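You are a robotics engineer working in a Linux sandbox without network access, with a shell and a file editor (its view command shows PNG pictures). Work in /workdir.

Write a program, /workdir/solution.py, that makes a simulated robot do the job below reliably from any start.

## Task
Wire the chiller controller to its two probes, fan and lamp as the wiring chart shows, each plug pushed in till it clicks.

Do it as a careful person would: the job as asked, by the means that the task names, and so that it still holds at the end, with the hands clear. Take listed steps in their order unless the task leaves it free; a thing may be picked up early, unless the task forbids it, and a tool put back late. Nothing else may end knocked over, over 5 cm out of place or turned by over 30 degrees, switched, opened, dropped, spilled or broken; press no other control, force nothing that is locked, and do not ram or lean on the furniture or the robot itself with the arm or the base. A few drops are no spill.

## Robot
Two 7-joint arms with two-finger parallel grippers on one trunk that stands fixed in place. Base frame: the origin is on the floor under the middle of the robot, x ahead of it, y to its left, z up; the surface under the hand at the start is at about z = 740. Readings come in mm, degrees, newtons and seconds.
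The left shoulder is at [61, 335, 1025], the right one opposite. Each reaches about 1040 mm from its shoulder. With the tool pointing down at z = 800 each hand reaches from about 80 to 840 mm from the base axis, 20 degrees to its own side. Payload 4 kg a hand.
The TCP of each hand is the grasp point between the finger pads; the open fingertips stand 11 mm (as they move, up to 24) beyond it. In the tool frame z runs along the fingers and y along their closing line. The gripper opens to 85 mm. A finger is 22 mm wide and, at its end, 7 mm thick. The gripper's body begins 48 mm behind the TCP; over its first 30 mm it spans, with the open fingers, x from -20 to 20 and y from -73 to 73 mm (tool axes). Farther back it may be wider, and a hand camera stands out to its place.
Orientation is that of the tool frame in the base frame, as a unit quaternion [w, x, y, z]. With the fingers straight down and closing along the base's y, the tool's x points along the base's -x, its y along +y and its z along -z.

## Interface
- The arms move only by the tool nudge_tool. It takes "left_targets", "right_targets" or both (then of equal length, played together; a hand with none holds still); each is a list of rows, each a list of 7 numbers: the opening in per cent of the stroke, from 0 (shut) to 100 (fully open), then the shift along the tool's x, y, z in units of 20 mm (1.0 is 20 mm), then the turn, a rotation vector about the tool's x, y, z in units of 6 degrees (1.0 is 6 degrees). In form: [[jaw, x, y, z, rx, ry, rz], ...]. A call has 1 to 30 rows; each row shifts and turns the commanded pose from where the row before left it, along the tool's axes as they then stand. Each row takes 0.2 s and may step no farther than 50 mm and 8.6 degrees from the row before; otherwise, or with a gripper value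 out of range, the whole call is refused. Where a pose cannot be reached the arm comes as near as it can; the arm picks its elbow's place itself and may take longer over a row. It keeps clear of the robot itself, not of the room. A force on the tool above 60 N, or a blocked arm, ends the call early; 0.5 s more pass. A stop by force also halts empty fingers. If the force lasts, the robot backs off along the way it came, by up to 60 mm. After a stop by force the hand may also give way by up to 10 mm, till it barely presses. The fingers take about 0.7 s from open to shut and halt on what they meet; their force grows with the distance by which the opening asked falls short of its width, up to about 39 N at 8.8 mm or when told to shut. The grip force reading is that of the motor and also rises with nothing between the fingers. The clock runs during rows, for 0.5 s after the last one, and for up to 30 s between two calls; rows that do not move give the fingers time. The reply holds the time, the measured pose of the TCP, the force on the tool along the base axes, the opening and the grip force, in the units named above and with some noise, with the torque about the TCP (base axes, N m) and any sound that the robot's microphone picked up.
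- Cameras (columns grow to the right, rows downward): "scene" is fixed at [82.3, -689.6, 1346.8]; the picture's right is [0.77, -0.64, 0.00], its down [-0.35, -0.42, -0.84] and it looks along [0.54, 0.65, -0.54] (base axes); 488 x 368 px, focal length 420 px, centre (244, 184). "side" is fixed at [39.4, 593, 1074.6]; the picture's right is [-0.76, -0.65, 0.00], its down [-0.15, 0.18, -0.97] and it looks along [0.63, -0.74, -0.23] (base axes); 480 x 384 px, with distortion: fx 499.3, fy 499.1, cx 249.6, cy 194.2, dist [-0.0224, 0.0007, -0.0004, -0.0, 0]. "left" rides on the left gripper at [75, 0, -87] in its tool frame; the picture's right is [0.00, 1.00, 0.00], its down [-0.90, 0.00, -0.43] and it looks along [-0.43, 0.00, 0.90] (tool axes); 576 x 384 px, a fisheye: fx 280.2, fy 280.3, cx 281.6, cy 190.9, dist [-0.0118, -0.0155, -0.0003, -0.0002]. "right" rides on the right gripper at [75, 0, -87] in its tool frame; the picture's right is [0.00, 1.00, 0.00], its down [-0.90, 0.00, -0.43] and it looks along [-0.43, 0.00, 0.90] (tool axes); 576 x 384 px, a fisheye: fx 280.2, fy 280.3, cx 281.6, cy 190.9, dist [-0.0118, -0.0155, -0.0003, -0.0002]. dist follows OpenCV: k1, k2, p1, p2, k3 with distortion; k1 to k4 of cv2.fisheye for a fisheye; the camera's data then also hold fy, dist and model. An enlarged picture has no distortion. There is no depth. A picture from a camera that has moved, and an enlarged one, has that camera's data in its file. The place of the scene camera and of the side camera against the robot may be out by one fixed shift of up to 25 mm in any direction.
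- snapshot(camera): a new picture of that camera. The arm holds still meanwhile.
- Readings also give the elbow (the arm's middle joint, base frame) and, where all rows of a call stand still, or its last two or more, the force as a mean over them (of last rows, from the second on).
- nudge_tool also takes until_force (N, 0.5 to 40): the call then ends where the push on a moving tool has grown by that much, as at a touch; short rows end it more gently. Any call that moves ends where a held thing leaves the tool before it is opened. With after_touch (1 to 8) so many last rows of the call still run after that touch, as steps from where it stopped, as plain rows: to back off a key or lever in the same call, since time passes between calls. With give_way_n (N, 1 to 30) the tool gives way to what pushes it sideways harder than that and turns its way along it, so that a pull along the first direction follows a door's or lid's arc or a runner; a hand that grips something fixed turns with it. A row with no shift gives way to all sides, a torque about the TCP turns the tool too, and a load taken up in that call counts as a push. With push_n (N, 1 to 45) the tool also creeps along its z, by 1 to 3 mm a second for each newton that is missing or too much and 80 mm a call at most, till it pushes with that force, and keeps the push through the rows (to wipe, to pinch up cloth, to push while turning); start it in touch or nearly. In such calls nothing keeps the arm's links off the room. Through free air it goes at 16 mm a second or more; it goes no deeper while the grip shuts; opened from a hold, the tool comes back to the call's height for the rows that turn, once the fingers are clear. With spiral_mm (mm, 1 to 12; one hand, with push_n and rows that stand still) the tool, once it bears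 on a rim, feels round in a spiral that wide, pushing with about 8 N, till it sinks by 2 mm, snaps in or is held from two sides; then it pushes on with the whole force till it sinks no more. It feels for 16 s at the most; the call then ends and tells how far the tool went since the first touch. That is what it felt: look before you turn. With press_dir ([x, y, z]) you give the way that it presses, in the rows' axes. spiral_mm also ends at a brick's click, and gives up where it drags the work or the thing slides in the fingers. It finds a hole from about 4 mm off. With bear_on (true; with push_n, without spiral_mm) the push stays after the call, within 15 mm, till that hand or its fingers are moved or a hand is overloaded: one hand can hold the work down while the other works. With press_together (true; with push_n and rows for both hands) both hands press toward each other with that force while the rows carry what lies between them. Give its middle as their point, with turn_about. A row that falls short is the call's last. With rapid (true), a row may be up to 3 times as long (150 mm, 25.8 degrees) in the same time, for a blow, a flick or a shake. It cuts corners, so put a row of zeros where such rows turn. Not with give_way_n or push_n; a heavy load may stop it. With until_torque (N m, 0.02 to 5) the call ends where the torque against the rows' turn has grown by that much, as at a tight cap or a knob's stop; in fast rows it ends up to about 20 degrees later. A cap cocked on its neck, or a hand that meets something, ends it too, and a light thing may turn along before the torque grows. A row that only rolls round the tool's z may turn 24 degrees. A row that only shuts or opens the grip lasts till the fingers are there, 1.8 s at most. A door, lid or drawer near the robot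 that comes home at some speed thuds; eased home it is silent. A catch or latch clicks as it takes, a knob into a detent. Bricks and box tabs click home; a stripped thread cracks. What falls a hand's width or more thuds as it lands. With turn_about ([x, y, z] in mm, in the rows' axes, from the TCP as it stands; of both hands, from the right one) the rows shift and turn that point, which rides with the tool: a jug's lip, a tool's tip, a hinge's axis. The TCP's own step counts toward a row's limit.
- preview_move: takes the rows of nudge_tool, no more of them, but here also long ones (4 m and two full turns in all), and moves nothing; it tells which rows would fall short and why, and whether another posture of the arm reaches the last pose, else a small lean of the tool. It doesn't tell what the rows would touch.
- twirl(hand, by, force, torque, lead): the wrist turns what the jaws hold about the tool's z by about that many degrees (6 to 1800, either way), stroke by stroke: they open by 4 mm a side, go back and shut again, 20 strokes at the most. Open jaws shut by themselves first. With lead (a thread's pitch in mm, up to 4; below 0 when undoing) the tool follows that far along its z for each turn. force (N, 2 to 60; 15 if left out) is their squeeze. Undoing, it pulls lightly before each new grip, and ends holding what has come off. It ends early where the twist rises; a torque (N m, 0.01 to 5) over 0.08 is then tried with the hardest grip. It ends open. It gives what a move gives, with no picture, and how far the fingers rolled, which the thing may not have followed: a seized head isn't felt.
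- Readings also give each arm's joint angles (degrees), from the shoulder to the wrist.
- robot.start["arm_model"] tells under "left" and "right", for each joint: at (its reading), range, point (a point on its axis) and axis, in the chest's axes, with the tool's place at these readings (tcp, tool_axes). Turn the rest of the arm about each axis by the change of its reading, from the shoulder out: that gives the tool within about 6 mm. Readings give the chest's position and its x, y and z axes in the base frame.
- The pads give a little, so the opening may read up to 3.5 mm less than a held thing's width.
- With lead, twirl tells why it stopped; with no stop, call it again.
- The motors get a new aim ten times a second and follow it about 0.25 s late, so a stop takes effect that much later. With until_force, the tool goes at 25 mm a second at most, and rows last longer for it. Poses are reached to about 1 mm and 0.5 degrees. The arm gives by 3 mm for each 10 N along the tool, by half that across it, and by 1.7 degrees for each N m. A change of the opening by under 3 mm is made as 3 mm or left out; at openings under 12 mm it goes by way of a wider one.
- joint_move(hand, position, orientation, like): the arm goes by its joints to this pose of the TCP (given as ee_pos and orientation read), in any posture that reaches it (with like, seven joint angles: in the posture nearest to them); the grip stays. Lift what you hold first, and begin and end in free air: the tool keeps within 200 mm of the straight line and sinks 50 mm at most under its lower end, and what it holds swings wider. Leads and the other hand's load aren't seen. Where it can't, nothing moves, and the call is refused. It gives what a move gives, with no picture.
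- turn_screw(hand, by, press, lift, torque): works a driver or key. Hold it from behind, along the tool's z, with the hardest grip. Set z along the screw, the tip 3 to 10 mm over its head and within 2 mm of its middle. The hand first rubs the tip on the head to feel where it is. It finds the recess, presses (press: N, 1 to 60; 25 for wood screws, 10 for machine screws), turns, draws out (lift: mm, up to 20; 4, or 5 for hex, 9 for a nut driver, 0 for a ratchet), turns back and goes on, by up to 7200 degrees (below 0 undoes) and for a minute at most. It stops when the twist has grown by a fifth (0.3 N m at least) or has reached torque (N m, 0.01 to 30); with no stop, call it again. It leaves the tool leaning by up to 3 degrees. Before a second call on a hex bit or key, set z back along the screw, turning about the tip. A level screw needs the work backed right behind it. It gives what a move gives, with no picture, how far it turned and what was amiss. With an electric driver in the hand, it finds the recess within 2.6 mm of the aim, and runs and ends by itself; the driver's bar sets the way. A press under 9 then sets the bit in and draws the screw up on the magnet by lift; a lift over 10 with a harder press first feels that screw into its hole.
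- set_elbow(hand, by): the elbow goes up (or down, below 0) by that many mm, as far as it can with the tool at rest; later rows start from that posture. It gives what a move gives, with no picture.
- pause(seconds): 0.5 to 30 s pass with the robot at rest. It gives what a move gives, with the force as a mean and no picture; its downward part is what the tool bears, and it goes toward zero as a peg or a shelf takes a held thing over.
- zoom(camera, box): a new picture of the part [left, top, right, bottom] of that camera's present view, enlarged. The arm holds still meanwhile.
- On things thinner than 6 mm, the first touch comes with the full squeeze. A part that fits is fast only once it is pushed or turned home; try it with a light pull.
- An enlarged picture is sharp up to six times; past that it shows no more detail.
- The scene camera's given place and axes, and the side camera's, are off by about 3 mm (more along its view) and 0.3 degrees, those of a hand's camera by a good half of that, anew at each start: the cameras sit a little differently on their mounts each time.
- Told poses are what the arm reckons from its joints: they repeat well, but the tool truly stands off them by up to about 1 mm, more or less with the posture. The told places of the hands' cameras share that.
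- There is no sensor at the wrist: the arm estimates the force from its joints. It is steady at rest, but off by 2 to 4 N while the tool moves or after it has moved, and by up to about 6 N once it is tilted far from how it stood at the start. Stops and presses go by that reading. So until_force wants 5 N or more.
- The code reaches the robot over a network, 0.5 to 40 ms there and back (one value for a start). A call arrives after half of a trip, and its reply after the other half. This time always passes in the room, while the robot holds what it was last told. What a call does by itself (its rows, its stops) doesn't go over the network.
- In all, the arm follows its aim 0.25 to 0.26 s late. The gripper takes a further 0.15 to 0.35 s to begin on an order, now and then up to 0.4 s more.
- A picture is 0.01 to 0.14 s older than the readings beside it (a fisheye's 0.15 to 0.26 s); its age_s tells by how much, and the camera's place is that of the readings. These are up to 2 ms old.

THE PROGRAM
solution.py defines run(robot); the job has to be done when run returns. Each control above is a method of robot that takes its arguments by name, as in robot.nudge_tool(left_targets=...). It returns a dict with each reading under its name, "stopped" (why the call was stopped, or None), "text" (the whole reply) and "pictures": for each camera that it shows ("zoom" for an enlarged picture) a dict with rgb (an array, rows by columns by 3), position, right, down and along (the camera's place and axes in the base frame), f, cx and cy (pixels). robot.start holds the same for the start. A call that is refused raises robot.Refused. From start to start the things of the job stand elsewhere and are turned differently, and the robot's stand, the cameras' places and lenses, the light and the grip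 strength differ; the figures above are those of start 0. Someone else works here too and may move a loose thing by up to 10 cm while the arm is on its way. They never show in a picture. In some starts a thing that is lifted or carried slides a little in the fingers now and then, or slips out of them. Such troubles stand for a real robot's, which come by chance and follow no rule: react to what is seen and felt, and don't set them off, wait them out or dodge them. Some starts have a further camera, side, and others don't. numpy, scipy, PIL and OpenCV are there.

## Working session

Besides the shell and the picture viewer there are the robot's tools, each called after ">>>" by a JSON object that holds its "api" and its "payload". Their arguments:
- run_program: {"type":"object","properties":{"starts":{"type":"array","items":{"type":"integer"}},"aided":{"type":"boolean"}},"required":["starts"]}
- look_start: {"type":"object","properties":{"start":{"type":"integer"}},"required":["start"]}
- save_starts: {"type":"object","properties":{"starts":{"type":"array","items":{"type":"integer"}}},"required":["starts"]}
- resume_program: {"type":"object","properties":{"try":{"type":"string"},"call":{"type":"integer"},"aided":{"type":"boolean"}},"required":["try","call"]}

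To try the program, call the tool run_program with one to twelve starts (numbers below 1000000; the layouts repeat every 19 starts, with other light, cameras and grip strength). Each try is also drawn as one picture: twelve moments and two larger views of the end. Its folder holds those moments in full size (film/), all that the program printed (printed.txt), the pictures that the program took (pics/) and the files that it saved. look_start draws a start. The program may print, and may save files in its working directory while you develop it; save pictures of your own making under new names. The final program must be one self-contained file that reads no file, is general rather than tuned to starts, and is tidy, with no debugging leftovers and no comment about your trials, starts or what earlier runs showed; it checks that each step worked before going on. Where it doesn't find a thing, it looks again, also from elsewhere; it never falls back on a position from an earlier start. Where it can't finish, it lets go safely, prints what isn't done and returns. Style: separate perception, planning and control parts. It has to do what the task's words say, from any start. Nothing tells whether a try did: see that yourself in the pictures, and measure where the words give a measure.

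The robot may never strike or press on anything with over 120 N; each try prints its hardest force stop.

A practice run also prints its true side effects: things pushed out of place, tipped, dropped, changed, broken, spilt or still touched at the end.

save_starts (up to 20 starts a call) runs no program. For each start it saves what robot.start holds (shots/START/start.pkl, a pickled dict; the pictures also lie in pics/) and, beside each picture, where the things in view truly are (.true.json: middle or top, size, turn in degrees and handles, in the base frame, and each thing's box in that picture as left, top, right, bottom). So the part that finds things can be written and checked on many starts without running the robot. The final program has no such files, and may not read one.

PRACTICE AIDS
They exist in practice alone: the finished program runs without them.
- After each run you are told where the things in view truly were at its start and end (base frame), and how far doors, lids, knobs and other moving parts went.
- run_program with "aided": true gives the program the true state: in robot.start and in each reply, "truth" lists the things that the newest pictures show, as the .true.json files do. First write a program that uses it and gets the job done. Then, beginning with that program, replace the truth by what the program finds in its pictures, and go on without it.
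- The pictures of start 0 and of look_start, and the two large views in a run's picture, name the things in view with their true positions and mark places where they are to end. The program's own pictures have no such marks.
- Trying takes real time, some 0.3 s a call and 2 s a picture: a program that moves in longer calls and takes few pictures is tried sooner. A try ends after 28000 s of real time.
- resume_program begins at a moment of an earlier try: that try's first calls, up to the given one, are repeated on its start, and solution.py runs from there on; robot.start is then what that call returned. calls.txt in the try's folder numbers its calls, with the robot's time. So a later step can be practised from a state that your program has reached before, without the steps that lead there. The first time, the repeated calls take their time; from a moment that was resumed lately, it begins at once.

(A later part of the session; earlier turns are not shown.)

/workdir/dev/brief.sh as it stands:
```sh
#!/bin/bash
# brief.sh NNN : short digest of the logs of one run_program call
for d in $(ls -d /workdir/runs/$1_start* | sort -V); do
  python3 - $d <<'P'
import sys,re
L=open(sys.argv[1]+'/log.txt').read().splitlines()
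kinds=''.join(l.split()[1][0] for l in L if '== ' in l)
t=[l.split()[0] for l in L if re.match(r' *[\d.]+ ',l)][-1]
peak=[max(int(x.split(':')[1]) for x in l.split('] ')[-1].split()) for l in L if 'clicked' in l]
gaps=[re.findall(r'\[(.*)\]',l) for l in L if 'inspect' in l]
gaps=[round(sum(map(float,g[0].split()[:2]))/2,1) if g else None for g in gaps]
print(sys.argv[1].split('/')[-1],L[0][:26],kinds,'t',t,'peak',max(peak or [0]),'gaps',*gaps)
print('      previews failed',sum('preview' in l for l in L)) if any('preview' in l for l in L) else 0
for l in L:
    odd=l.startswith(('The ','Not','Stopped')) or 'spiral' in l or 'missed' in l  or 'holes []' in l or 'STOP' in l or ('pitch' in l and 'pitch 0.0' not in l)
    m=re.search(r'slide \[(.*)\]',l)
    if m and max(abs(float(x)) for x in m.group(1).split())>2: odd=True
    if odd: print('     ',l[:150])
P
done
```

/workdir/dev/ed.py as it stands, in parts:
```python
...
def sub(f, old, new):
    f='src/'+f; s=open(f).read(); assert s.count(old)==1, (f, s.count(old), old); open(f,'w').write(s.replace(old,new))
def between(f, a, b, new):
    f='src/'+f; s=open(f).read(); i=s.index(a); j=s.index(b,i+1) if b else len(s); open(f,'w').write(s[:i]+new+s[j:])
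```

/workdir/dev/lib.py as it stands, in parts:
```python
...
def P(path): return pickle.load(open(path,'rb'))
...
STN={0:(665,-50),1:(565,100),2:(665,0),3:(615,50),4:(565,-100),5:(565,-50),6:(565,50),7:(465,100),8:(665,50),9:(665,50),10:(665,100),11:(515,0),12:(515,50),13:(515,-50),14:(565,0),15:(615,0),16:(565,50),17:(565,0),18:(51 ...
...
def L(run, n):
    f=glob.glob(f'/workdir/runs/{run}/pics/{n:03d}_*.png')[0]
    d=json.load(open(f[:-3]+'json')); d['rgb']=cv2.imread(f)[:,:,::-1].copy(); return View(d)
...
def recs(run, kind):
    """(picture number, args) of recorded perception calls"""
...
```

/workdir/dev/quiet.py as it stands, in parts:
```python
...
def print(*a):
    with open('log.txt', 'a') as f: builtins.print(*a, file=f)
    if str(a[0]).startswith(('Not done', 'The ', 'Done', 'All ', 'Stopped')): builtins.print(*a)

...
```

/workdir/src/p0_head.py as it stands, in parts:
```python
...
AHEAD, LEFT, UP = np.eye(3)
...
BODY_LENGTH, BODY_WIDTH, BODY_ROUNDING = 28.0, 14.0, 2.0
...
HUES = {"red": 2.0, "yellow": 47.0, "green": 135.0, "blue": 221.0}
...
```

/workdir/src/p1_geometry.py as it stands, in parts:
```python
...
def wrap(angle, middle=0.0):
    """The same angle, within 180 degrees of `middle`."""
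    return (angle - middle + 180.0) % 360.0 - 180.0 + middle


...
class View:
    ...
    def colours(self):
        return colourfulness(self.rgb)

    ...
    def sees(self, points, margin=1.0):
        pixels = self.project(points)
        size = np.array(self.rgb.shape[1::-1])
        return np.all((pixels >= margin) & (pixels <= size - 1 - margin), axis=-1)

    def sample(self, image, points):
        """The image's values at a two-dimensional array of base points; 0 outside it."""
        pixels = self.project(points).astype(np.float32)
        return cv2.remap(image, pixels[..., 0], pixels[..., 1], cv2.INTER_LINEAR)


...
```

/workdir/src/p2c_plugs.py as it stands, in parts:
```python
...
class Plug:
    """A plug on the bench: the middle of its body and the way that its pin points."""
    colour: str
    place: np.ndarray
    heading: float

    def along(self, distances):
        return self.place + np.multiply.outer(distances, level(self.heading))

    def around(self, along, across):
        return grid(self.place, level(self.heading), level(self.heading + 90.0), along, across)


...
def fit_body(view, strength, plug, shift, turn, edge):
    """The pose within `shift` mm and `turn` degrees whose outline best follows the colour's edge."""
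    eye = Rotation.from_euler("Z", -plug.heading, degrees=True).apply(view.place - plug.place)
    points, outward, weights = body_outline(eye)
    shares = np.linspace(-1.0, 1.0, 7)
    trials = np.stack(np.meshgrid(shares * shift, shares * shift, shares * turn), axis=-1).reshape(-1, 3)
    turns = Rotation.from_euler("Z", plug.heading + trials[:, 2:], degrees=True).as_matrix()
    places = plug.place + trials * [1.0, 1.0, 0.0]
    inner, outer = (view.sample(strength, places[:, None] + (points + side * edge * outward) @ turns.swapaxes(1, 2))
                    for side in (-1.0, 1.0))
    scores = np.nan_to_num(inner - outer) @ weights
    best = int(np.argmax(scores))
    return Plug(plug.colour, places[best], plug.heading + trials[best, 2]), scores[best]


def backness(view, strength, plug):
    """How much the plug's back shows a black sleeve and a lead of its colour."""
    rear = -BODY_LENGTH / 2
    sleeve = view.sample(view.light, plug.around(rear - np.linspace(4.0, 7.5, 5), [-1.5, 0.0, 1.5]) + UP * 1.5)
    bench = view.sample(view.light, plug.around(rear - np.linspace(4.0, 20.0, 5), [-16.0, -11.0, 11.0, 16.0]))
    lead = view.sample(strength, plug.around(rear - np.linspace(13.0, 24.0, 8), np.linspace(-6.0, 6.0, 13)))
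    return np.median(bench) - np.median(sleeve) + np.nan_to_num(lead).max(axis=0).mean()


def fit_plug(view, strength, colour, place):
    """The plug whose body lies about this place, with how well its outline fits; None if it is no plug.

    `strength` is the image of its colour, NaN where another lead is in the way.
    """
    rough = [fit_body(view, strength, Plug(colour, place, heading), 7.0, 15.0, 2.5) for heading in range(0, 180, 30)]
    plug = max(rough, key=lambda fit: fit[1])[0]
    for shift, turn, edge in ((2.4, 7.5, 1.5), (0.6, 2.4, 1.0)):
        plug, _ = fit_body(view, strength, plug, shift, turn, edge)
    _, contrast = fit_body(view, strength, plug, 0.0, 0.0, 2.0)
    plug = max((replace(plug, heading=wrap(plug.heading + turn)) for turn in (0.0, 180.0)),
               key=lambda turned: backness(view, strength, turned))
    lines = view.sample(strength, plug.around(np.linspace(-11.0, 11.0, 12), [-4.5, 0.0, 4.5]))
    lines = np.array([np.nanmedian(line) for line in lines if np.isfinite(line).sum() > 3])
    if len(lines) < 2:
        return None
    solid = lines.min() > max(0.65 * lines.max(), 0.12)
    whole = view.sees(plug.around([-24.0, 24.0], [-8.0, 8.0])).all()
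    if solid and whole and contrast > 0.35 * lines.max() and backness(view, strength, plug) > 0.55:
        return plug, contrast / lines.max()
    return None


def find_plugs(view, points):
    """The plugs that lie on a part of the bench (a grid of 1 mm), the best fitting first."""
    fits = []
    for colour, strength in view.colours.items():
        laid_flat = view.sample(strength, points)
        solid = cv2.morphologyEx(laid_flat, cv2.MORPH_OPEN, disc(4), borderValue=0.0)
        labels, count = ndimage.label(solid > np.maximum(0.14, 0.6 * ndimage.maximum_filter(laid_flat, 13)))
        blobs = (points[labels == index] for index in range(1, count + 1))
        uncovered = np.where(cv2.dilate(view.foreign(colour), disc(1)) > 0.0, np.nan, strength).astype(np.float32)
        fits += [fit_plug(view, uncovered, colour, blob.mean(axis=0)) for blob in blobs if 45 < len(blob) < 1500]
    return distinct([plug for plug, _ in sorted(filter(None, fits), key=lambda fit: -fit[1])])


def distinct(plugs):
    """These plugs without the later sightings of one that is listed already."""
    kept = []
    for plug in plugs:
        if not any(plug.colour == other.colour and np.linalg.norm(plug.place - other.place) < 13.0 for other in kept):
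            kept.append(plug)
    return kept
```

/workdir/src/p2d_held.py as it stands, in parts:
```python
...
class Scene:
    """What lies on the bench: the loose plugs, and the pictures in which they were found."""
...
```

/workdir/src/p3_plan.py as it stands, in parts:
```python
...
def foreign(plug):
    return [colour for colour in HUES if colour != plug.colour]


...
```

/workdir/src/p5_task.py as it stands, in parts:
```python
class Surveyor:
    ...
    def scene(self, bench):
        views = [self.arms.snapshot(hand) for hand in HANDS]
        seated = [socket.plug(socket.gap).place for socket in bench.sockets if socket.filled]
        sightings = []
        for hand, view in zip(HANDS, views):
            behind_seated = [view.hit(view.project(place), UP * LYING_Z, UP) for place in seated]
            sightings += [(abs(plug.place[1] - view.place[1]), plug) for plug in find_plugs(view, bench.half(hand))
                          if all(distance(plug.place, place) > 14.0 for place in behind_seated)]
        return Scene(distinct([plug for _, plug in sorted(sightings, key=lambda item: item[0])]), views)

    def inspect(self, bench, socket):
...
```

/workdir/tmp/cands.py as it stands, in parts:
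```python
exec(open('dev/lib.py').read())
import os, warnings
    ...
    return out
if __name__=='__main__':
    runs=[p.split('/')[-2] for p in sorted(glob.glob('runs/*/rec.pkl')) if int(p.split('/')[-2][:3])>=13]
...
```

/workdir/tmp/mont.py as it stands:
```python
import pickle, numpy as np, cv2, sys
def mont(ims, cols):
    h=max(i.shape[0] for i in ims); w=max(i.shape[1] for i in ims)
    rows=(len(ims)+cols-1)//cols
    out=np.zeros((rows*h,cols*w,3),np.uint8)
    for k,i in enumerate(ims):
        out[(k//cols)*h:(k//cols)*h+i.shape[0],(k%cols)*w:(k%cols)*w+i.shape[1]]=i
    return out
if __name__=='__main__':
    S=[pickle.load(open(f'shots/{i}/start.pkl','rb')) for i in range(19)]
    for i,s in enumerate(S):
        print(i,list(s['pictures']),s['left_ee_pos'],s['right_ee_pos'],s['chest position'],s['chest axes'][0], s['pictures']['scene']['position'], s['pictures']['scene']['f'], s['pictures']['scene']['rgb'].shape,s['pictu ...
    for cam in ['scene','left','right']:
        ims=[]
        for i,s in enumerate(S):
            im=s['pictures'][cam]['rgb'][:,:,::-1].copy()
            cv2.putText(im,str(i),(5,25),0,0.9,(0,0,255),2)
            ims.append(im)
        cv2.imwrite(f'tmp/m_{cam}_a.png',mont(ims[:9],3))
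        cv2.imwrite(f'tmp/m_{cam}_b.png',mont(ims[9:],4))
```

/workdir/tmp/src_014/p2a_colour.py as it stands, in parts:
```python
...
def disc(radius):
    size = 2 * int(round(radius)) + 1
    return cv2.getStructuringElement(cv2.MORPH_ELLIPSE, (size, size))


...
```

View /workdir/tmp/v.png

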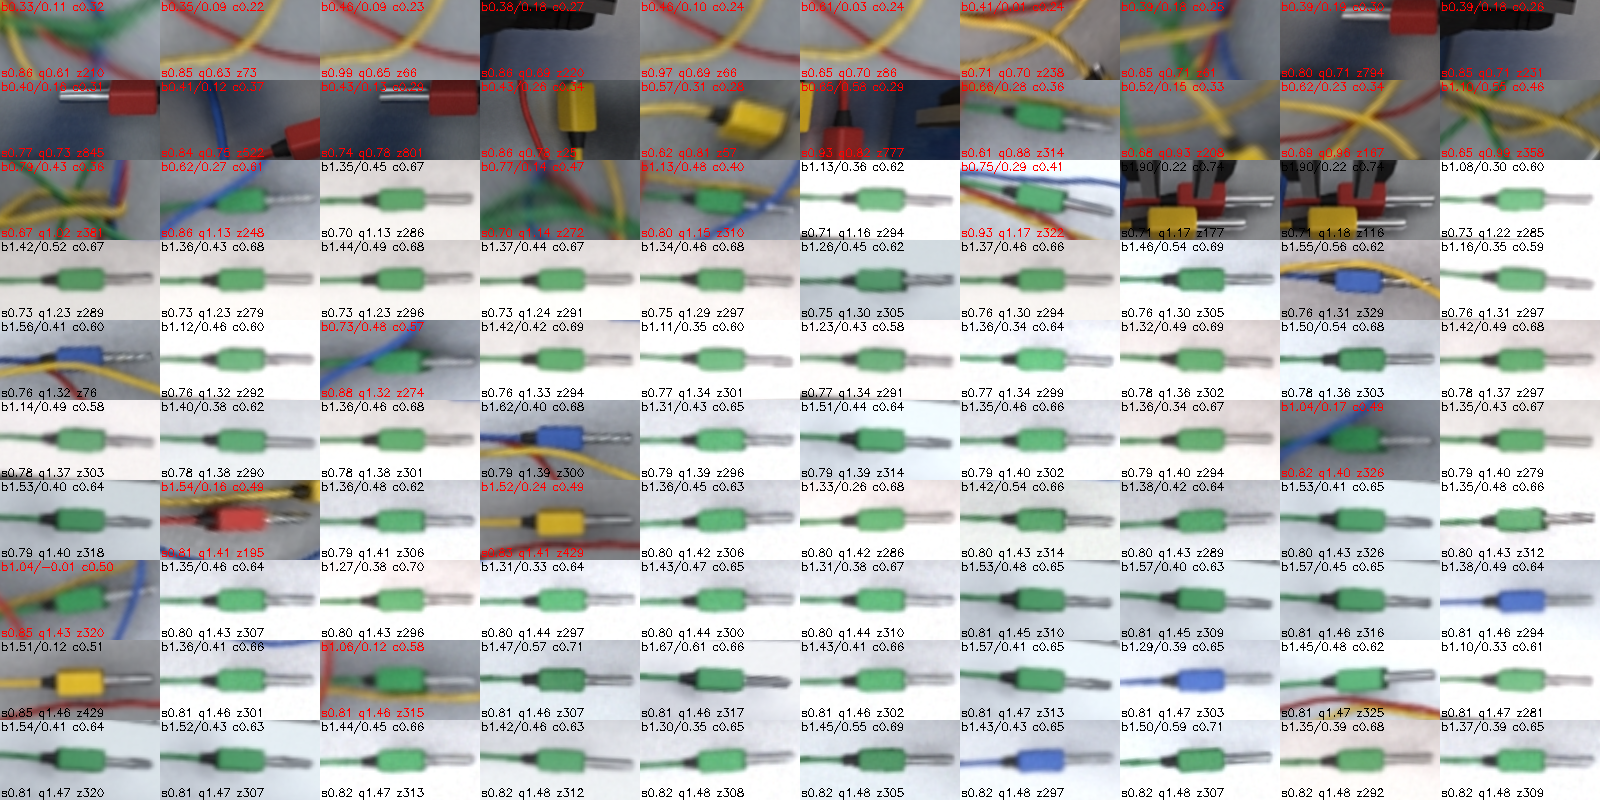

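```bash
cd /workdir && cat > tmp/e.py <<'E'
exec(open('dev/ed.py').read())
sub('p2c_plugs.py','''    scores = np.nan_to_num(inner - outer) @ weights
    best = int(np.argmax(scores))
    return Plug(plug.colour, places[best], plug.heading + trials[best, 2]), scores[best]
''','''    scores = np.nan_to_num(inner - outer) @ weights
    best = int(np.argmax(scores))
    uncovered = max(np.isfinite(inner - outer)[best] @ weights, 0.6)
    return Plug(plug.colour, places[best], plug.heading + trials[best, 2]), scores[best], uncovered
''')
between('p2c_plugs.py','def backness(','def find_plugs(','''def backness(view, strength, plug):
    """How much a plug shows a black sleeve and a lead of its colour at its back, and none at its front."""
    half = BODY_LENGTH / 2
    sleeve = plug.around(-half - np.linspace(3.0, 8.0, 6), np.linspace(-2.5, 2.5, 5)) + UP * 1.5
    bench = plug.around(-half - np.linspace(4.0, 20.0, 5), [-16.0, -11.0, 11.0, 16.0])
    darkness = np.percentile(view.sample(view.light, bench), 60) - np.percentile(view.sample(view.light, sleeve), 25)
    lead = view.sample(strength, plug.around(-half - np.linspace(13.0, 41.0, 15), np.linspace(-8.0, 8.0, 17)))
    pin = view.sample(strength, plug.around(half + np.linspace(6.0, 14.0, 5), np.linspace(-7.0, 7.0, 15)))
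    return darkness + np.percentile(np.nan_to_num(lead).max(axis=0), 70) - np.median(np.nan_to_num(pin).max(axis=0))


def fit_plug(view, strength, colour, place):
    """The plug whose body lies about this place. `strength` is its colour's image, NaN under other leads."""
    rough = [fit_body(view, strength, Plug(colour, place, heading), 7.0, 15.0, 2.5) for heading in range(0, 180, 30)]
    plug = max(rough, key=lambda fit: fit[1])[0]
    for shift, turn, edge in ((2.4, 7.5, 1.5), (0.6, 2.4, 1.0)):
        plug = fit_body(view, strength, plug, shift, turn, edge)[0]
    return max((replace(plug, heading=wrap(plug.heading + turn)) for turn in (0.0, 180.0)),
               key=lambda turned: backness(view, strength, turned))


def likeness(view, strength, plug):
    """Over 1 where a solid body, its outline and its back are all seen as a plug's should be."""
    lines = view.sample(strength, plug.around(np.linspace(-11.0, 11.0, 12), [-4.5, 0.0, 4.5]))
    lines = np.array([np.nanmedian(line) for line in lines if np.isfinite(line).sum() > 3])
    if len(lines) < 2 or lines.min() < 0.12 or not view.sees(plug.around([-24.0, 24.0], [-8.0, 8.0])).all():
        return 0.0
    _, contrast, uncovered = fit_body(view, strength, plug, 0.0, 0.0, 2.0)
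    return min(lines.min() / lines.max() / 0.6, contrast / uncovered / lines.max() / 0.35,
               backness(view, strength, plug) / 0.5)


''')
E
cat dev/ed.py; python3 tmp/e.py; cat > tmp/feat.py <<'E'
exec(open('dev/lib.py').read())
import warnings
warnings.simplefilter('ignore')
from multiprocessing import Pool
from itertools import groupby
C=P('tmp/feat.pkl')
def work(item):
    (run,n),cs=item
    view=L(run,n); out=[]
    for c in cs:
        colour=c['colour']
        s=np.where(cv2.dilate(view.foreign(colour), disc(1)) > 0.0, np.nan, view.colours[colour]).astype(np.float32)
        plug=Plug(colour,c['place'],c['heading'])
        both=[replace(plug,heading=wrap(plug.heading+t)) for t in (0,180)]
        d=dict(c); d['B']=[backness(view,s,p) for p in both]; d['q']=likeness(view,s,both[int(np.argmax(d['B']))])
        out.append(d)
    return out
if __name__=='__main__':
    items=[(k,list(g)) for k,g in groupby(C,key=lambda c:(c['run'],c['n']))]
    with Pool(2) as pool: res=sum(pool.map(work,items,8),[])
    pickle.dump(res,open('tmp/feat2.pkl','wb'))
E
python3 tmp/feat.py; cat > tmp/t.py <<'E'
exec(open('dev/lib.py').read())
F=[d for d in P('tmp/feat2.pkl') if d['seat']>14 and d['u']>5]
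def old(d): return d['size']>45 and d['nl']>=2 and d['lmin']>max(0.65*d['lmax'],0.12) and d['whole'] and d['contrast']>0.35*d['lmax'] and max(d['back'])>0.55
A=[d for d in F if old(d)]
print(len(F),len(A),'flips',sum(np.argmax(d['B'])!=np.argmax(d['back']) for d in A))
print('margin',np.percentile([np.ptp(d['B']) for d in A],[0,.2,1,5,50]))
F.sort(key=lambda d:d['q'])
F=[d for d in F if d['q']>0.5 and (not old(d) or d['q']<1.2)]
ims=[]
for d in F[:50]:
    im=d['crop'].copy()
    if np.argmax(d['B']): im=im[::-1,::-1].copy()
    col=(0,0,0) if old(d) else (0,0,255)
    cv2.putText(im,f"b{max(d['B']):.2f}/{min(d['B']):.2f}",(1,10),0,0.36,col,1); cv2.putText(im,f"q{d['q']:.2f} z{d['size']}",(1,76),0,0.36,col,1); ims.append(im)
cv2.imwrite('tmp/v.png',mont(ims,10))
E
python3 tmp/t.py
```

```text
import os; os.chdir('/workdir')
def sub(f, old, new):
    f='src/'+f; s=open(f).read(); assert s.count(old)==1, (f, s.count(old), old); open(f,'w').write(s.replace(old,new))
def between(f, a, b, new):
    f='src/'+f; s=open(f).read(); i=s.index(a); j=s.index(b,i+1) if b else len(s); open(f,'w').write(s[:i]+new+s[j:])
1972 1636 flips 0
margin [0.66 0.76 0.87 1.05 1.57]
```

View /workdir/tmp/v.png

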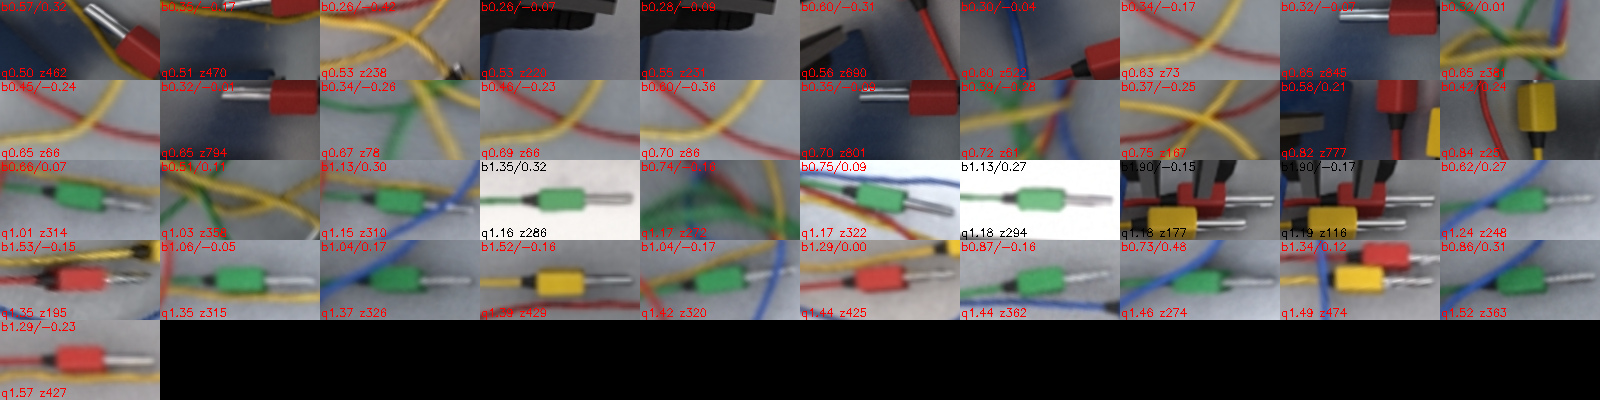

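```bash
cd /workdir && cat > tmp/e.py <<'E'
exec(open('dev/ed.py').read())
sub('p2c_plugs.py','''    """A plug on the bench: the middle of its body and the way that its pin points."""
    colour: str
    place: np.ndarray
    heading: float
''','''    """A plug: the middle of its body, the way that its pin points, and how plainly it was seen."""
    colour: str
    place: np.ndarray
    heading: float
    likeness: float = 0.0
''')
sub('p2c_plugs.py','''    """The pose within `shift` mm and `turn` degrees whose outline best follows the colour's edge."""
''','''    """The pose within `shift` mm and `turn` degrees whose outline best follows the colour's edge.

    With it come the contrast along that outline and the share of it that no other lead covers.
    """
''')
between('p2c_plugs.py','def find_plugs(','def distinct(','''def find_plugs(view, points):
    """The plugs that lie on a part of the bench (a grid of 1 mm), the plainest first."""
    plugs = []
    for colour, strength in view.colours.items():
        covered = cv2.dilate(view.foreign(colour), disc(1))
        uncovered = np.where(covered > 0.0, np.nan, strength).astype(np.float32)
        flat = view.sample(strength, points)
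        flat = np.where(view.sample(covered, points) > 0.0, cv2.morphologyEx(flat, cv2.MORPH_CLOSE, disc(4)), flat)
        solid = cv2.morphologyEx(flat, cv2.MORPH_OPEN, disc(4), borderValue=0.0)
        labels, count = ndimage.label(solid > np.maximum(0.14, 0.6 * ndimage.maximum_filter(flat, 13)))
        for blob in (points[labels == index] for index in range(1, count + 1)):
            if 45 < len(blob) < 1500:
                plug = fit_plug(view, uncovered, colour, blob.mean(axis=0))
                plugs.append(replace(plug, likeness=likeness(view, uncovered, plug)))
    return distinct(sorted((plug for plug in plugs if plug.likeness > 0.9), key=lambda plug: -plug.likeness))


''')
sub('p2c_plugs.py','''def distinct(plugs):''','''def plainest(plugs, colours):
    """For each entry in a list of colours, the plainest plug of that colour that is not taken yet."""
    plugs = sorted(plugs, key=lambda plug: -plug.likeness)
    return [plug for colour in HUES for plug in [p for p in plugs if p.colour == colour][:colours.count(colour)]]


def distinct(plugs):''')
sub('p5_task.py','''        return Scene(distinct([plug for _, plug in sorted(sightings, key=lambda item: item[0])]), views)
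''','''        plugs = distinct([plug for _, plug in sorted(sightings, key=lambda item: item[0])])
        return Scene(plainest(plugs, [socket.colour for socket in bench.sockets if not socket.filled]), views)
''')
E
python3 tmp/e.py; cat dev/quiet.py dev/build.sh; cat > tmp/t.py <<'E'
exec(open('dev/lib.py').read())
import warnings,time
warnings.simplefilter('ignore')
for run in ('018_start1','017_start7'):
  face,mid=STN[int(run.split('start')[1])%19]
  for n,pts in recs(run,'find_plugs'):
    if pts.shape[1]<100: continue
    t=time.time(); ps=find_plugs(L(run,n),pts)
    if run=='018_start1' or n>200: print(n,f'{time.time()-t:.1f}',' '.join(f"{p.colour[0]}({face-p.place[0]:.0f},{p.place[1]-mid:.0f},{p.heading:.0f})q{p.likeness:.1f}" for p in ps if face-p.place[0]>25))
E
python3 tmp/t.py | head -50
```

```text
import builtins, pickle
def print(*a):
    with open('log.txt', 'a') as f: builtins.print(*a, file=f)
    if str(a[0]).startswith(('Not done', 'The ', 'Done', 'All ', 'Stopped')): builtins.print(*a)

def _recorded(name):
    f = globals()[name]
    def g(view, *a, **k):
        if name == 'read_marks': arg = (a[0].colour, a[0].place, a[0].heading)
        elif name == 'find_plugs': arg = (a[0][0, 0], a[0][0, 1], a[0][1, 0], a[0].shape)
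        else: arg = (a, k)
        with open('rec.pkl', 'ab') as out: pickle.dump((name, view.place, view.axes, arg), out)
        return f(view, *a, **k)
    globals()[name] = g
for _n in ('read_marks', 'find_plugs', 'find_sockets'): _recorded(_n)
#!/bin/bash
cd /workdir
if [ "$1" = final ]; then cat src/p[0-9]*.py | grep -v '# DEV$' > solution.py; else cat src/p[0-9]*.py "$@" > solution.py; fi
python3 -m py_compile solution.py && wc -l solution.py
15 0.3 g(43,87,72)q1.5 y(106,236,83)q1.5 r(155,162,96)q1.5 b(218,252,94)q1.4
16 0.3 y(51,-251,-93)q1.6 r(110,-329,-82)q1.5 g(161,-387,-98)q1.5 b(194,-241,-88)q1.5
27 0.3 g(42,86,71)q1.6 y(105,236,82)q1.5 r(154,162,96)q1.4 b(217,252,92)q1.4
28 0.3 y(83,-256,-92)q1.6 r(110,-329,-81)q1.5 g(161,-387,-100)q1.5 b(194,-241,-88)q1.5
39 0.3 y(106,237,82)q1.5 r(154,163,94)q1.5 g(85,100,92)q1.5 b(218,252,95)q1.4
40 0.3 y(83,-256,-91)q1.6 r(110,-329,-81)q1.5 g(161,-387,-98)q1.5 b(194,-241,-87)q1.5
68 0.3 r(153,159,79)q1.5 y(105,236,83)q1.5 g(84,99,93)q1.5 b(217,252,93)q1.4
69 0.3 y(84,-255,-92)q1.5 g(162,-387,-101)q1.5 b(195,-241,-87)q1.5
96 0.3 y(106,237,83)q1.5 g(86,100,92)q1.5 b(218,252,95)q1.4
97 0.3 y(83,-255,-92)q1.6 g(161,-386,-98)q1.5 b(194,-241,-88)q1.5
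108 0.3 y(106,236,81)q1.5 b(218,252,94)q1.4 g(111,101,93)q1.4
109 0.3 y(83,-255,-91)q1.5 g(161,-386,-100)q1.5 b(194,-241,-88)q1.5
139 0.4 y(106,236,80)q1.5 b(217,252,93)q1.4 g(127,106,88)q1.0
140 0.3 y(83,-255,-92)q1.6 b(195,-241,-88)q1.5
167 0.4 y(106,236,80)q1.5 g(125,106,91)q1.2
168 0.3 y(82,-255,-91)q1.6 b(193,-220,-93)q1.5
196 0.3 y(105,236,82)q1.5 g(112,106,125)q1.4
197 0.3 y(84,-256,-92)q1.5
223 0.4 g(124,111,117)q1.4
224 0.4 y(95,-247,-112)q1.5 y(71,13,-39)q1.0
251 0.4 g(122,111,113)q1.2
252 0.3 
254 0.2 g(122,111,115)q1.5
255 0.2 
257 0.5 g(122,113,110)q1.5
258 0.4 
260 0.6 g(123,112,110)q1.4 g(143,-68,29)q1.2
261 0.3 
203 0.3 g(226,246,93)q1.3
204 0.3 g(208,-244,-87)q1.5
235 0.4 g(229,243,58)q1.4
236 0.3 
261 0.3 g(185,162,48)q1.5
262 0.3 
281 0.3 g(194,162,53)q1.5
282 0.3 
302 0.3 g(194,163,51)q1.5
303 0.3 
324 0.3 g(212,162,56)q1.5
325 0.3 
344 0.3 g(195,164,53)q1.5
345 0.4 
366 0.4 g(176,198,50)q1.5
367 0.3 
390 0.4 g(179,198,50)q1.4
391 0.3 
415 0.4 g(190,149,50)q1.6
416 0.4 
435 0.4 g(194,148,53)q1.5
436 0.4 
```

```bash
cd /workdir && dev/build.sh dev/quiet.py
```

```text
1461 solution.py
```

>>> {"api": "run_program", "payload": {"starts": [39,53,54,56,45,52,41,49]}}

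```text
start 39: the program ran to its end; ended at 292 s after 263 calls; force stops 0; side effects: none; picture: runs/019_start39/film.png
truly, at the start (base frame, mm): green lead middle [451.0, -45.0, 744.0]; green plug middle [525.0, 198.0, 747.0], turned -117.0 degrees; green plug middle [398.0, -295.0, 747.0], turned -118.0 degrees; blue lead middle [358.0, 106.0, 743.0]; blue plug middle [346.0, 363.0, 747.0], turned -104.0 degrees; blue plug middle [367.0, -151.0, 747.0], turned -82.0 degrees; red lead middle [428.0, 18.0, 744.0]; red plug middle [409.0, 273.0, 747.0], turned -93.0 degrees; red plug middle [452.0, -238.0, 747.0], turned -82.0 degrees; yellow lead middle [478.0, 93.0, 743.0]; yellow plug middle [460.0, 347.0, 747.0], turned -85.0 degrees; yellow plug middle [509.0, -160.0, 747.0], turned -73.0 degrees; valve ball middle [518.0, -420.0, 766.0], turned 90.0 degrees; wiring chart middle [803.0, 98.0, 873.0], turned -94.0 degrees
truly, at the end (base frame, mm): green lead middle [455.0, 218.0, 761.0]; green plug middle [559.0, 390.0, 776.0], turned 167.0 degrees; green plug middle [559.0, 124.0, 776.0], turned 86.0 degrees; blue lead middle [439.0, 174.0, 755.0]; blue plug middle [559.0, 280.0, 776.0], turned 54.0 degrees; blue plug middle [559.0, 28.0, 776.0], turned -108.0 degrees; red lead middle [438.0, 57.0, 753.0]; red plug middle [559.0, 172.0, 776.0], turned -51.0 degrees; red plug middle [559.0, -80.0, 776.0], turned 120.0 degrees; yellow lead middle [450.0, -24.0, 757.0]; yellow plug middle [558.0, 76.0, 776.0], turned 46.0 degrees; yellow plug middle [559.0, -190.0, 776.0], turned -90.0 degrees; valve ball middle [518.0, -420.0, 766.0], turned 90.0 degrees; valve ball middle [568.0, -420.0, 766.0], turned 90.0 degrees; valve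 body middle [443.0, -459.0, 768.0], turned -90.0 degrees
Done: all eight plugs are home.

start 53: the program ran to its end; ended at 263 s after 243 calls; force stops 0; side effects: none; picture: runs/019_start53/film.png
truly, at the start (base frame, mm): green lead middle [411.0, -107.0, 743.0]; green plug middle [418.0, 149.0, 747.0], turned -96.0 degrees; green plug middle [418.0, -364.0, 747.0], turned -133.0 degrees; blue lead middle [407.0, 64.0, 743.0]; blue plug middle [376.0, 319.0, 747.0], turned 105.0 degrees; blue plug middle [435.0, -192.0, 747.0], turned 83.0 degrees; red lead middle [494.0, 30.0, 743.0]; red plug middle [493.0, 287.0, 747.0], turned -95.0 degrees; red plug middle [493.0, -227.0, 747.0], turned -85.0 degrees; yellow lead middle [560.0, 10.0, 743.0]; yellow plug middle [539.0, 266.0, 747.0], turned -89.0 degrees; yellow plug middle [580.0, -246.0, 747.0], turned -82.0 degrees; valve ball middle [568.0, -520.0, 766.0], turned 90.0 degrees; valve ball middle [618.0, -520.0, 766.0], turned 90.0 degrees; valve body middle [493.0, -559.0, 768.0], turned -90.0 degrees; pump plunger middle [603.0, -595.0, 785.0], turned 90.0 degrees
truly, at the end (base frame, mm): green lead middle [485.0, 159.0, 756.0]; green plug middle [609.0, 290.0, 776.0], turned -97.0 degrees; green plug middle [609.0, 24.0, 776.0], turned 160.0 degrees; blue lead middle [484.0, 58.0, 756.0]; blue plug middle [609.0, 180.0, 776.0], turned 75.0 degrees; blue plug middle [609.0, -72.0, 776.0], turned -82.0 degrees; red lead middle [485.0, -54.0, 753.0]; red plug middle [609.0, 72.0, 776.0], turned -70.0 degrees; red plug middle [609.0, -180.0, 776.0], turned 109.0 degrees; yellow lead middle [485.0, -159.0, 757.0]; yellow plug middle [609.0, -24.0, 776.0], turned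 -12.0 degrees; yellow plug middle [608.0, -290.0, 776.0], turned -97.0 degrees; valve ball middle [568.0, -520.0, 766.0], turned 90.0 degrees; valve ball middle [618.0, -520.0, 766.0], turned 90.0 degrees; valve body middle [493.0, -559.0, 768.0], turned -90.0 degrees
Done: all eight plugs are home.

start 54: the program ran to its end; ended at 351 s after 310 calls; force stops 0; side effects: none; picture: runs/019_start54/film.png
truly, at the start (base frame, mm): green lead middle [348.0, 96.0, 743.0]; green plug middle [338.0, 353.0, 747.0], turned -94.0 degrees; green plug middle [358.0, -161.0, 747.0], turned -95.0 degrees; blue lead middle [387.0, 107.0, 743.0]; blue plug middle [374.0, 363.0, 747.0], turned -104.0 degrees; blue plug middle [399.0, -150.0, 747.0], turned -82.0 degrees; red lead middle [468.0, -66.0, 743.0]; red plug middle [444.0, 190.0, 747.0], turned -90.0 degrees; red plug middle [492.0, -322.0, 747.0], turned -81.0 degrees; yellow lead middle [498.0, 66.0, 744.0]; yellow plug middle [531.0, 320.0, 747.0], turned 63.0 degrees; yellow plug middle [449.0, -187.0, 747.0], turned -105.0 degrees
truly, at the end (base frame, mm): green lead middle [435.0, 203.0, 757.0]; green plug middle [558.0, 340.0, 776.0], turned 75.0 degrees; green plug middle [558.0, 74.0, 776.0], turned 159.0 degrees; blue lead middle [435.0, 111.0, 758.0]; blue plug middle [559.0, 230.0, 776.0], turned 52.0 degrees; blue plug middle [559.0, -22.0, 776.0], turned -105.0 degrees; red lead middle [457.0, -43.0, 754.0]; red plug middle [559.0, 122.0, 776.0], turned -39.0 degrees; red plug middle [559.0, -130.0, 776.0], turned -31.0 degrees; yellow lead middle [474.0, -62.0, 756.0]; yellow plug middle [557.0, 26.0, 776.0], turned 120.0 degrees; yellow plug middle [559.0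, -240.0, 776.0], turned -130.0 degrees; valve ball middle [518.0, -470.0, 766.0], turned 90.0 degrees; valve ball middle [568.0, -470.0, 766.0], turned 90.0 degrees; valve body middle [443.0, -509.0, 768.0], turned -90.0 degrees
Done: all eight plugs are home.

start 56: the program ran to its end; ended at 267 s after 236 calls; force stops 0; side effects: none; picture: runs/019_start56/film.png
truly, at the start (base frame, mm): green lead middle [295.0, -7.0, 743.0]; green plug middle [279.0, 249.0, 747.0], turned -93.0 degrees; green plug middle [312.0, -264.0, 747.0], turned -93.0 degrees; blue lead middle [449.0, -3.0, 743.0]; blue plug middle [451.0, 254.0, 747.0], turned -107.0 degrees; blue plug middle [446.0, -260.0, 747.0], turned -85.0 degrees; red lead middle [379.0, 112.0, 743.0]; red plug middle [380.0, 369.0, 747.0], turned -95.0 degrees; red plug middle [375.0, -145.0, 747.0], turned -85.0 degrees; yellow lead middle [425.0, 115.0, 743.0]; yellow plug middle [437.0, 371.0, 747.0], turned -96.0 degrees; yellow plug middle [412.0, -142.0, 747.0], turned -89.0 degrees; wiring chart middle [728.0, -27.0, 873.0], turned -92.0 degrees
truly, at the end (base frame, mm): green lead middle [384.0, 210.0, 757.0]; green plug middle [509.0, 340.0, 776.0], turned 1.0 degrees; green plug middle [508.0, 74.0, 776.0], turned 63.0 degrees; blue lead middle [384.0, 105.0, 755.0]; blue plug middle [508.0, 230.0, 776.0], turned 60.0 degrees; blue plug middle [509.0, -22.0, 776.0], turned -176.0 degrees; red lead middle [384.0, 0.0, 754.0]; red plug middle [509.0, 122.0, 776.0], turned 83.0 degrees; red plug middle [509.0, -130.0, 776.0], turned 101.0 degrees; yellow lead middle [385.0, -107.0, 755.0]; yellow plug middle [508.0, 26.0, 776.0], turned -66.0 degrees; yellow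 plug middle [508.0, -240.0, 776.0], turned -130.0 degrees; valve ball middle [468.0, -470.0, 766.0], turned 90.0 degrees; valve ball middle [518.0, -470.0, 766.0], turned 90.0 degrees; valve body middle [393.0, -509.0, 768.0], turned -90.0 degrees; wiring chart middle [728.0, -27.0, 873.0], turned -92.0 degrees
Done: all eight plugs are home.

start 45: the program ran to its end; ended at 305 s after 267 calls; force stops 0; side effects: none; picture: runs/019_start45/film.png
truly, at the start (base frame, mm): green lead middle [246.0, 101.0, 743.0]; green plug middle [235.0, 358.0, 747.0], turned -94.0 degrees; green plug middle [257.0, -156.0, 747.0], turned -94.0 degrees; blue lead middle [311.0, 148.0, 743.0]; blue plug middle [309.0, 405.0, 747.0], turned -108.0 degrees; blue plug middle [312.0, -109.0, 747.0], turned -73.0 degrees; red lead middle [355.0, 46.0, 743.0]; red plug middle [338.0, 302.0, 747.0], turned -74.0 degrees; red plug middle [372.0, -211.0, 747.0], turned -78.0 degrees; yellow lead middle [368.0, 14.0, 744.0]; yellow plug middle [383.0, 251.0, 747.0], turned -113.0 degrees; yellow plug middle [315.0, -229.0, 747.0], turned -126.0 degrees; wiring chart middle [734.0, 137.0, 873.0], turned -84.0 degrees
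truly, at the end (base frame, mm): green lead middle [335.0, 259.0, 757.0]; green plug middle [459.0, 390.0, 776.0], turned -179.0 degrees; green plug middle [459.0, 124.0, 776.0], turned -169.0 degrees; blue lead middle [334.0, 157.0, 756.0]; blue plug middle [459.0, 280.0, 776.0], turned 82.0 degrees; blue plug middle [459.0, 28.0, 776.0], turned 95.0 degrees; red lead middle [338.0, 44.0, 755.0]; red plug middle [459.0, 172.0, 776.0], turned 55.0 degrees; red plug middle [458.0, -80.0, 776.0], turned -122.0 degrees; yellow lead middle [344.0, -28.0, 759.0]; yellow plug middle [459.0, 76.0, 776.0], turned 72.0 degrees; yellow plug middle [459.0, -190.0, 776.0], turned -171.0 degrees; valve ball middle [418.0, -420.0, 766.0], turned 90.0 degrees; valve ball middle [468.0, -420.0, 766.0], turned 90.0 degrees; valve body middle [343.0, -459.0, 768.0], turned -90.0 degrees
Done: all eight plugs are home.

start 52: the program ran to its end; ended at 293 s after 264 calls; force stops 0; side effects: none; picture: runs/019_start52/film.png
truly, at the start (base frame, mm): green lead middle [353.0, -57.0, 743.0]; green plug middle [354.0, 199.0, 747.0], turned -97.0 degrees; green plug middle [353.0, -314.0, 747.0], turned -97.0 degrees; blue lead middle [399.0, 63.0, 743.0]; blue plug middle [392.0, 320.0, 747.0], turned -105.0 degrees; blue plug middle [404.0, -193.0, 747.0], turned -83.0 degrees; red lead middle [530.0, -79.0, 743.0]; red plug middle [532.0, 178.0, 747.0], turned -95.0 degrees; red plug middle [526.0, -336.0, 747.0], turned -85.0 degrees; yellow lead middle [465.0, -44.0, 743.0]; yellow plug middle [470.0, 213.0, 747.0], turned -95.0 degrees; yellow plug middle [458.0, -301.0, 747.0], turned -88.0 degrees; valve ball middle [518.0, -520.0, 766.0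], turned 90.0 degrees; valve ball middle [568.0, -520.0, 766.0], turned 90.0 degrees; wiring chart middle [803.0, 137.0, 873.0], turned -83.0 degrees
truly, at the end (base frame, mm): green lead middle [435.0, 158.0, 755.0]; green plug middle [559.0, 290.0, 776.0], turned 44.0 degrees; green plug middle [559.0, 24.0, 776.0], turned -91.0 degrees; blue lead middle [434.0, 59.0, 756.0]; blue plug middle [559.0, 180.0, 776.0], turned 50.0 degrees; blue plug middle [559.0, -72.0, 776.0], turned 94.0 degrees; red lead middle [439.0, -67.0, 755.0]; red plug middle [559.0, 72.0, 776.0], turned -9.0 degrees; red plug middle [559.0, -180.0, 776.0], turned 72.0 degrees; yellow lead middle [436.0, -157.0, 755.0]; yellow plug middle [559.0, -24.0, 776.0], turned -35.0 degrees; yellow plug middle [558.0, -290.0, 776.0], turned -104.0 degrees; valve ball middle [518.0, -520.0, 766.0], turned 90.0 degrees; valve ball middle [568.0, -520.0, 766.0], turned 90.0 degrees; valve body middle [443.0, -559.0, 768.0], turned -90.0 degrees; wiring chart middle [803.0, 137.0, 873.0], turned -83.0 degrees
Done: all eight plugs are home.

start 41: the program ran to its end; ended at 271 s after 242 calls; force stops 0; side effects: none; picture: runs/019_start41/film.png
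truly, at the start (base frame, mm): green lead middle [386.0, -13.0, 743.0]; green plug middle [376.0, 244.0, 747.0], turned -94.0 degrees; green plug middle [397.0, -269.0, 747.0], turned -95.0 degrees; blue lead middle [438.0, 109.0, 743.0]; blue plug middle [417.0, 365.0, 747.0], turned -102.0 degrees; blue plug middle [456.0, -148.0, 747.0], turned -80.0 degrees; red lead middle [546.0, -62.0, 743.0]; red plug middle [566.0, 194.0, 747.0], turned -99.0 degrees; red plug middle [524.0, -318.0, 747.0], turned -89.0 degrees; yellow lead middle [525.0, 76.0, 743.0]; yellow plug middle [535.0, 333.0, 747.0], turned -95.0 degrees; yellow plug middle [515.0, -180.0, 747.0], turned -89.0 degrees
truly, at the end (base frame, mm): green lead middle [485.0, 210.0, 757.0]; green plug middle [609.0, 340.0, 776.0], turned 38.0 degrees; green plug middle [609.0, 74.0, 776.0], turned 7.0 degrees; blue lead middle [484.0, 106.0, 756.0]; blue plug middle [609.0, 230.0, 776.0], turned 73.0 degrees; blue plug middle [609.0, -22.0, 776.0], turned 89.0 degrees; red lead middle [497.0, -32.0, 756.0]; red plug middle [609.0, 122.0, 776.0], turned -90.0 degrees; red plug middle [608.0, -130.0, 776.0], turned -110.0 degrees; yellow lead middle [491.0, -84.0, 756.0]; yellow plug middle [609.0, 26.0, 776.0], turned 23.0 degrees; yellow plug middle [609.0, -240.0, 776.0], turned 132.0 degrees; valve ball middle [568.0, -470.0, 766.0], turned 90.0 degrees; valve ball middle [618.0, -470.0, 766.0], turned 90.0 degrees; valve body middle [493.0, -509.0, 768.0], turned -90.0 degrees
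Done: all eight plugs are home.

start 49: the program ran to its end; ended at 318 s after 275 calls; force stops 0; side effects: none; picture: runs/019_start49/film.png
truly, at the start (base frame, mm): green lead middle [345.0, -153.0, 743.0]; green plug middle [296.0, 99.0, 747.0], turned -80.0 degrees; green plug middle [386.0, -406.0, 747.0], turned -90.0 degrees; blue lead middle [324.0, -16.0, 744.0]; blue plug middle [301.0, 235.0, 747.0], turned -100.0 degrees; blue plug middle [322.0, -267.0, 747.0], turned -149.0 degrees; red lead middle [448.0, -115.0, 743.0]; red plug middle [463.0, 141.0, 747.0], turned -99.0 degrees; red plug middle [430.0, -372.0, 747.0], turned -88.0 degrees; yellow lead middle [424.0, 31.0, 743.0]; yellow plug middle [386.0, 285.0, 747.0], turned -83.0 degrees; yellow plug middle [463.0, -223.0, 747.0], turned -81.0 degrees
truly, at the end (base frame, mm): green lead middle [385.0, 158.0, 755.0]; green plug middle [509.0, 290.0, 776.0], turned 62.0 degrees; green plug middle [508.0, 24.0, 776.0], turned 33.0 degrees; blue lead middle [384.0, 54.0, 756.0]; blue plug middle [509.0, 180.0, 776.0], turned -64.0 degrees; blue plug middle [508.0, -72.0, 776.0], turned -136.0 degrees; red lead middle [387.0, -62.0, 755.0]; red plug middle [509.0, 72.0, 776.0], turned -9.0 degrees; red plug middle [509.0, -180.0, 776.0], turned -132.0 degrees; yellow lead middle [391.0, -138.0, 754.0]; yellow plug middle [508.0, -24.0, 776.0], turned 48.0 degrees; yellow plug middle [508.0, -290.0, 776.0], turned -98.0 degrees; valve ball middle [468.0, -520.0, 766.0], turned 90.0 degrees; valve ball middle [518.0, -520.0, 766.0], turned 90.0 degrees; valve body middle [393.0, -559.0, 768.0], turned -90.0 degrees
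Done: all eight plugs are home.
```

```bash
cd /workdir && dev/brief.sh 019; cp -r src dev/src_019
```

```text
019_start39 face 562.1 middle 100.5 [( rrccrcccccc t 290.9 peak 22 gaps 0.3 -0.8 -0.8 0.2 -1.4 -0.2 0.6 0.1
019_start41 face 613.7 middle 52.5 [(' rcccccccc t 269.0 peak 22 gaps 0.7 0.4 0.3 -0.2 -1.8 -1.4 0.4 -0.3
019_start45 face 461.8 middle 101.3 [( rcccccccsc t 303.5 peak 20 gaps 0.1 -0.7 -0.2 -0.9 1.3 2.0 3.7 1.2
      previews failed 9
         missed ['left'] ['left hand out of reach, approached as far as the arm can: row 15 (row 15: joint 1, 4, 7 at its end (1 is at the shoulder); short 
         missed ['left'] ['left hand out of reach, approached as far as the arm can: row 2 (row 2: joint 3, 7 at its end (1 is at the shoulder); short by 35
         missed ['left'] ['left hand out of reach, approached as far as the arm can: row 2 (row 2: joint 3, 7 at its end (1 is at the shoulder); short by 24
019_start49 face 510.6 middle 1.5 [('A rrcrdccccccc t 316.3 peak 26 gaps 0.8 0.8 0.6 1.0 -1.9 -0.8 -1.9 -2.0
        55.1    holes [array([ 1.1, -1.3])] slide [1.7 1.9 2.4]
019_start52 face 562.5 middle -1.1 [(' ddcrccccccc t 290.9 peak 33 gaps 1.0 1.8 1.5 1.8 -1.4 -0.2 -0.2 0.3
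        51.0    holes [array([-0.5,  1.1])] slide [-2.7 -2.6 -0.4]
       148.1    holes [array([-1. , -1.3])] slide [-2.5 -2.5 -0.8]
019_start53 face 611.6 middle -1.3 [(' dcccccccc t 262.0 peak 18 gaps 0.2 0.0 0.0 0.2 -1.1 -0.9 -1.1 0.8
        65.4    marks [ 2.3  2.  -1. ] 0.6 pitch -3.8 width 14.1
019_start54 face 563.3 middle 49.3 [(' dcccccccsscc t 349.2 peak 24 gaps -0.8 -1.2 -0.8 -2.4 2.8 1.6 None 2.9 -0.8 -1.1 -0.9 0.1 3.2 2.5 1.9 1.5
      previews failed 1
       179.7    marks [-3.1  0.3  1.3] 0.4 pitch 6.6 width 14.0
       185.0    marks [-1.5 -0.9  1.6] 0.8 pitch 5.0 width 14.0
       192.1    spiral 15.4 at [-14.6   0.2   1.1] stopped in row 2 (right hand): it sank and bears again, or is held from two sides; the commanded pose is 
         STOP 240.9 stopped in row 3 (left hand): the held thing left the tool; the commanded pose is now the measured one [array([ 404., -143.,  772.])]
         missed ['left'] []
019_start56 face 513.2 middle 50.3 [(' cccccccc t 265.7 peak 27 gaps 2.5 3.5 1.5 2.2 0.5 -0.2 0.3 0.6
```

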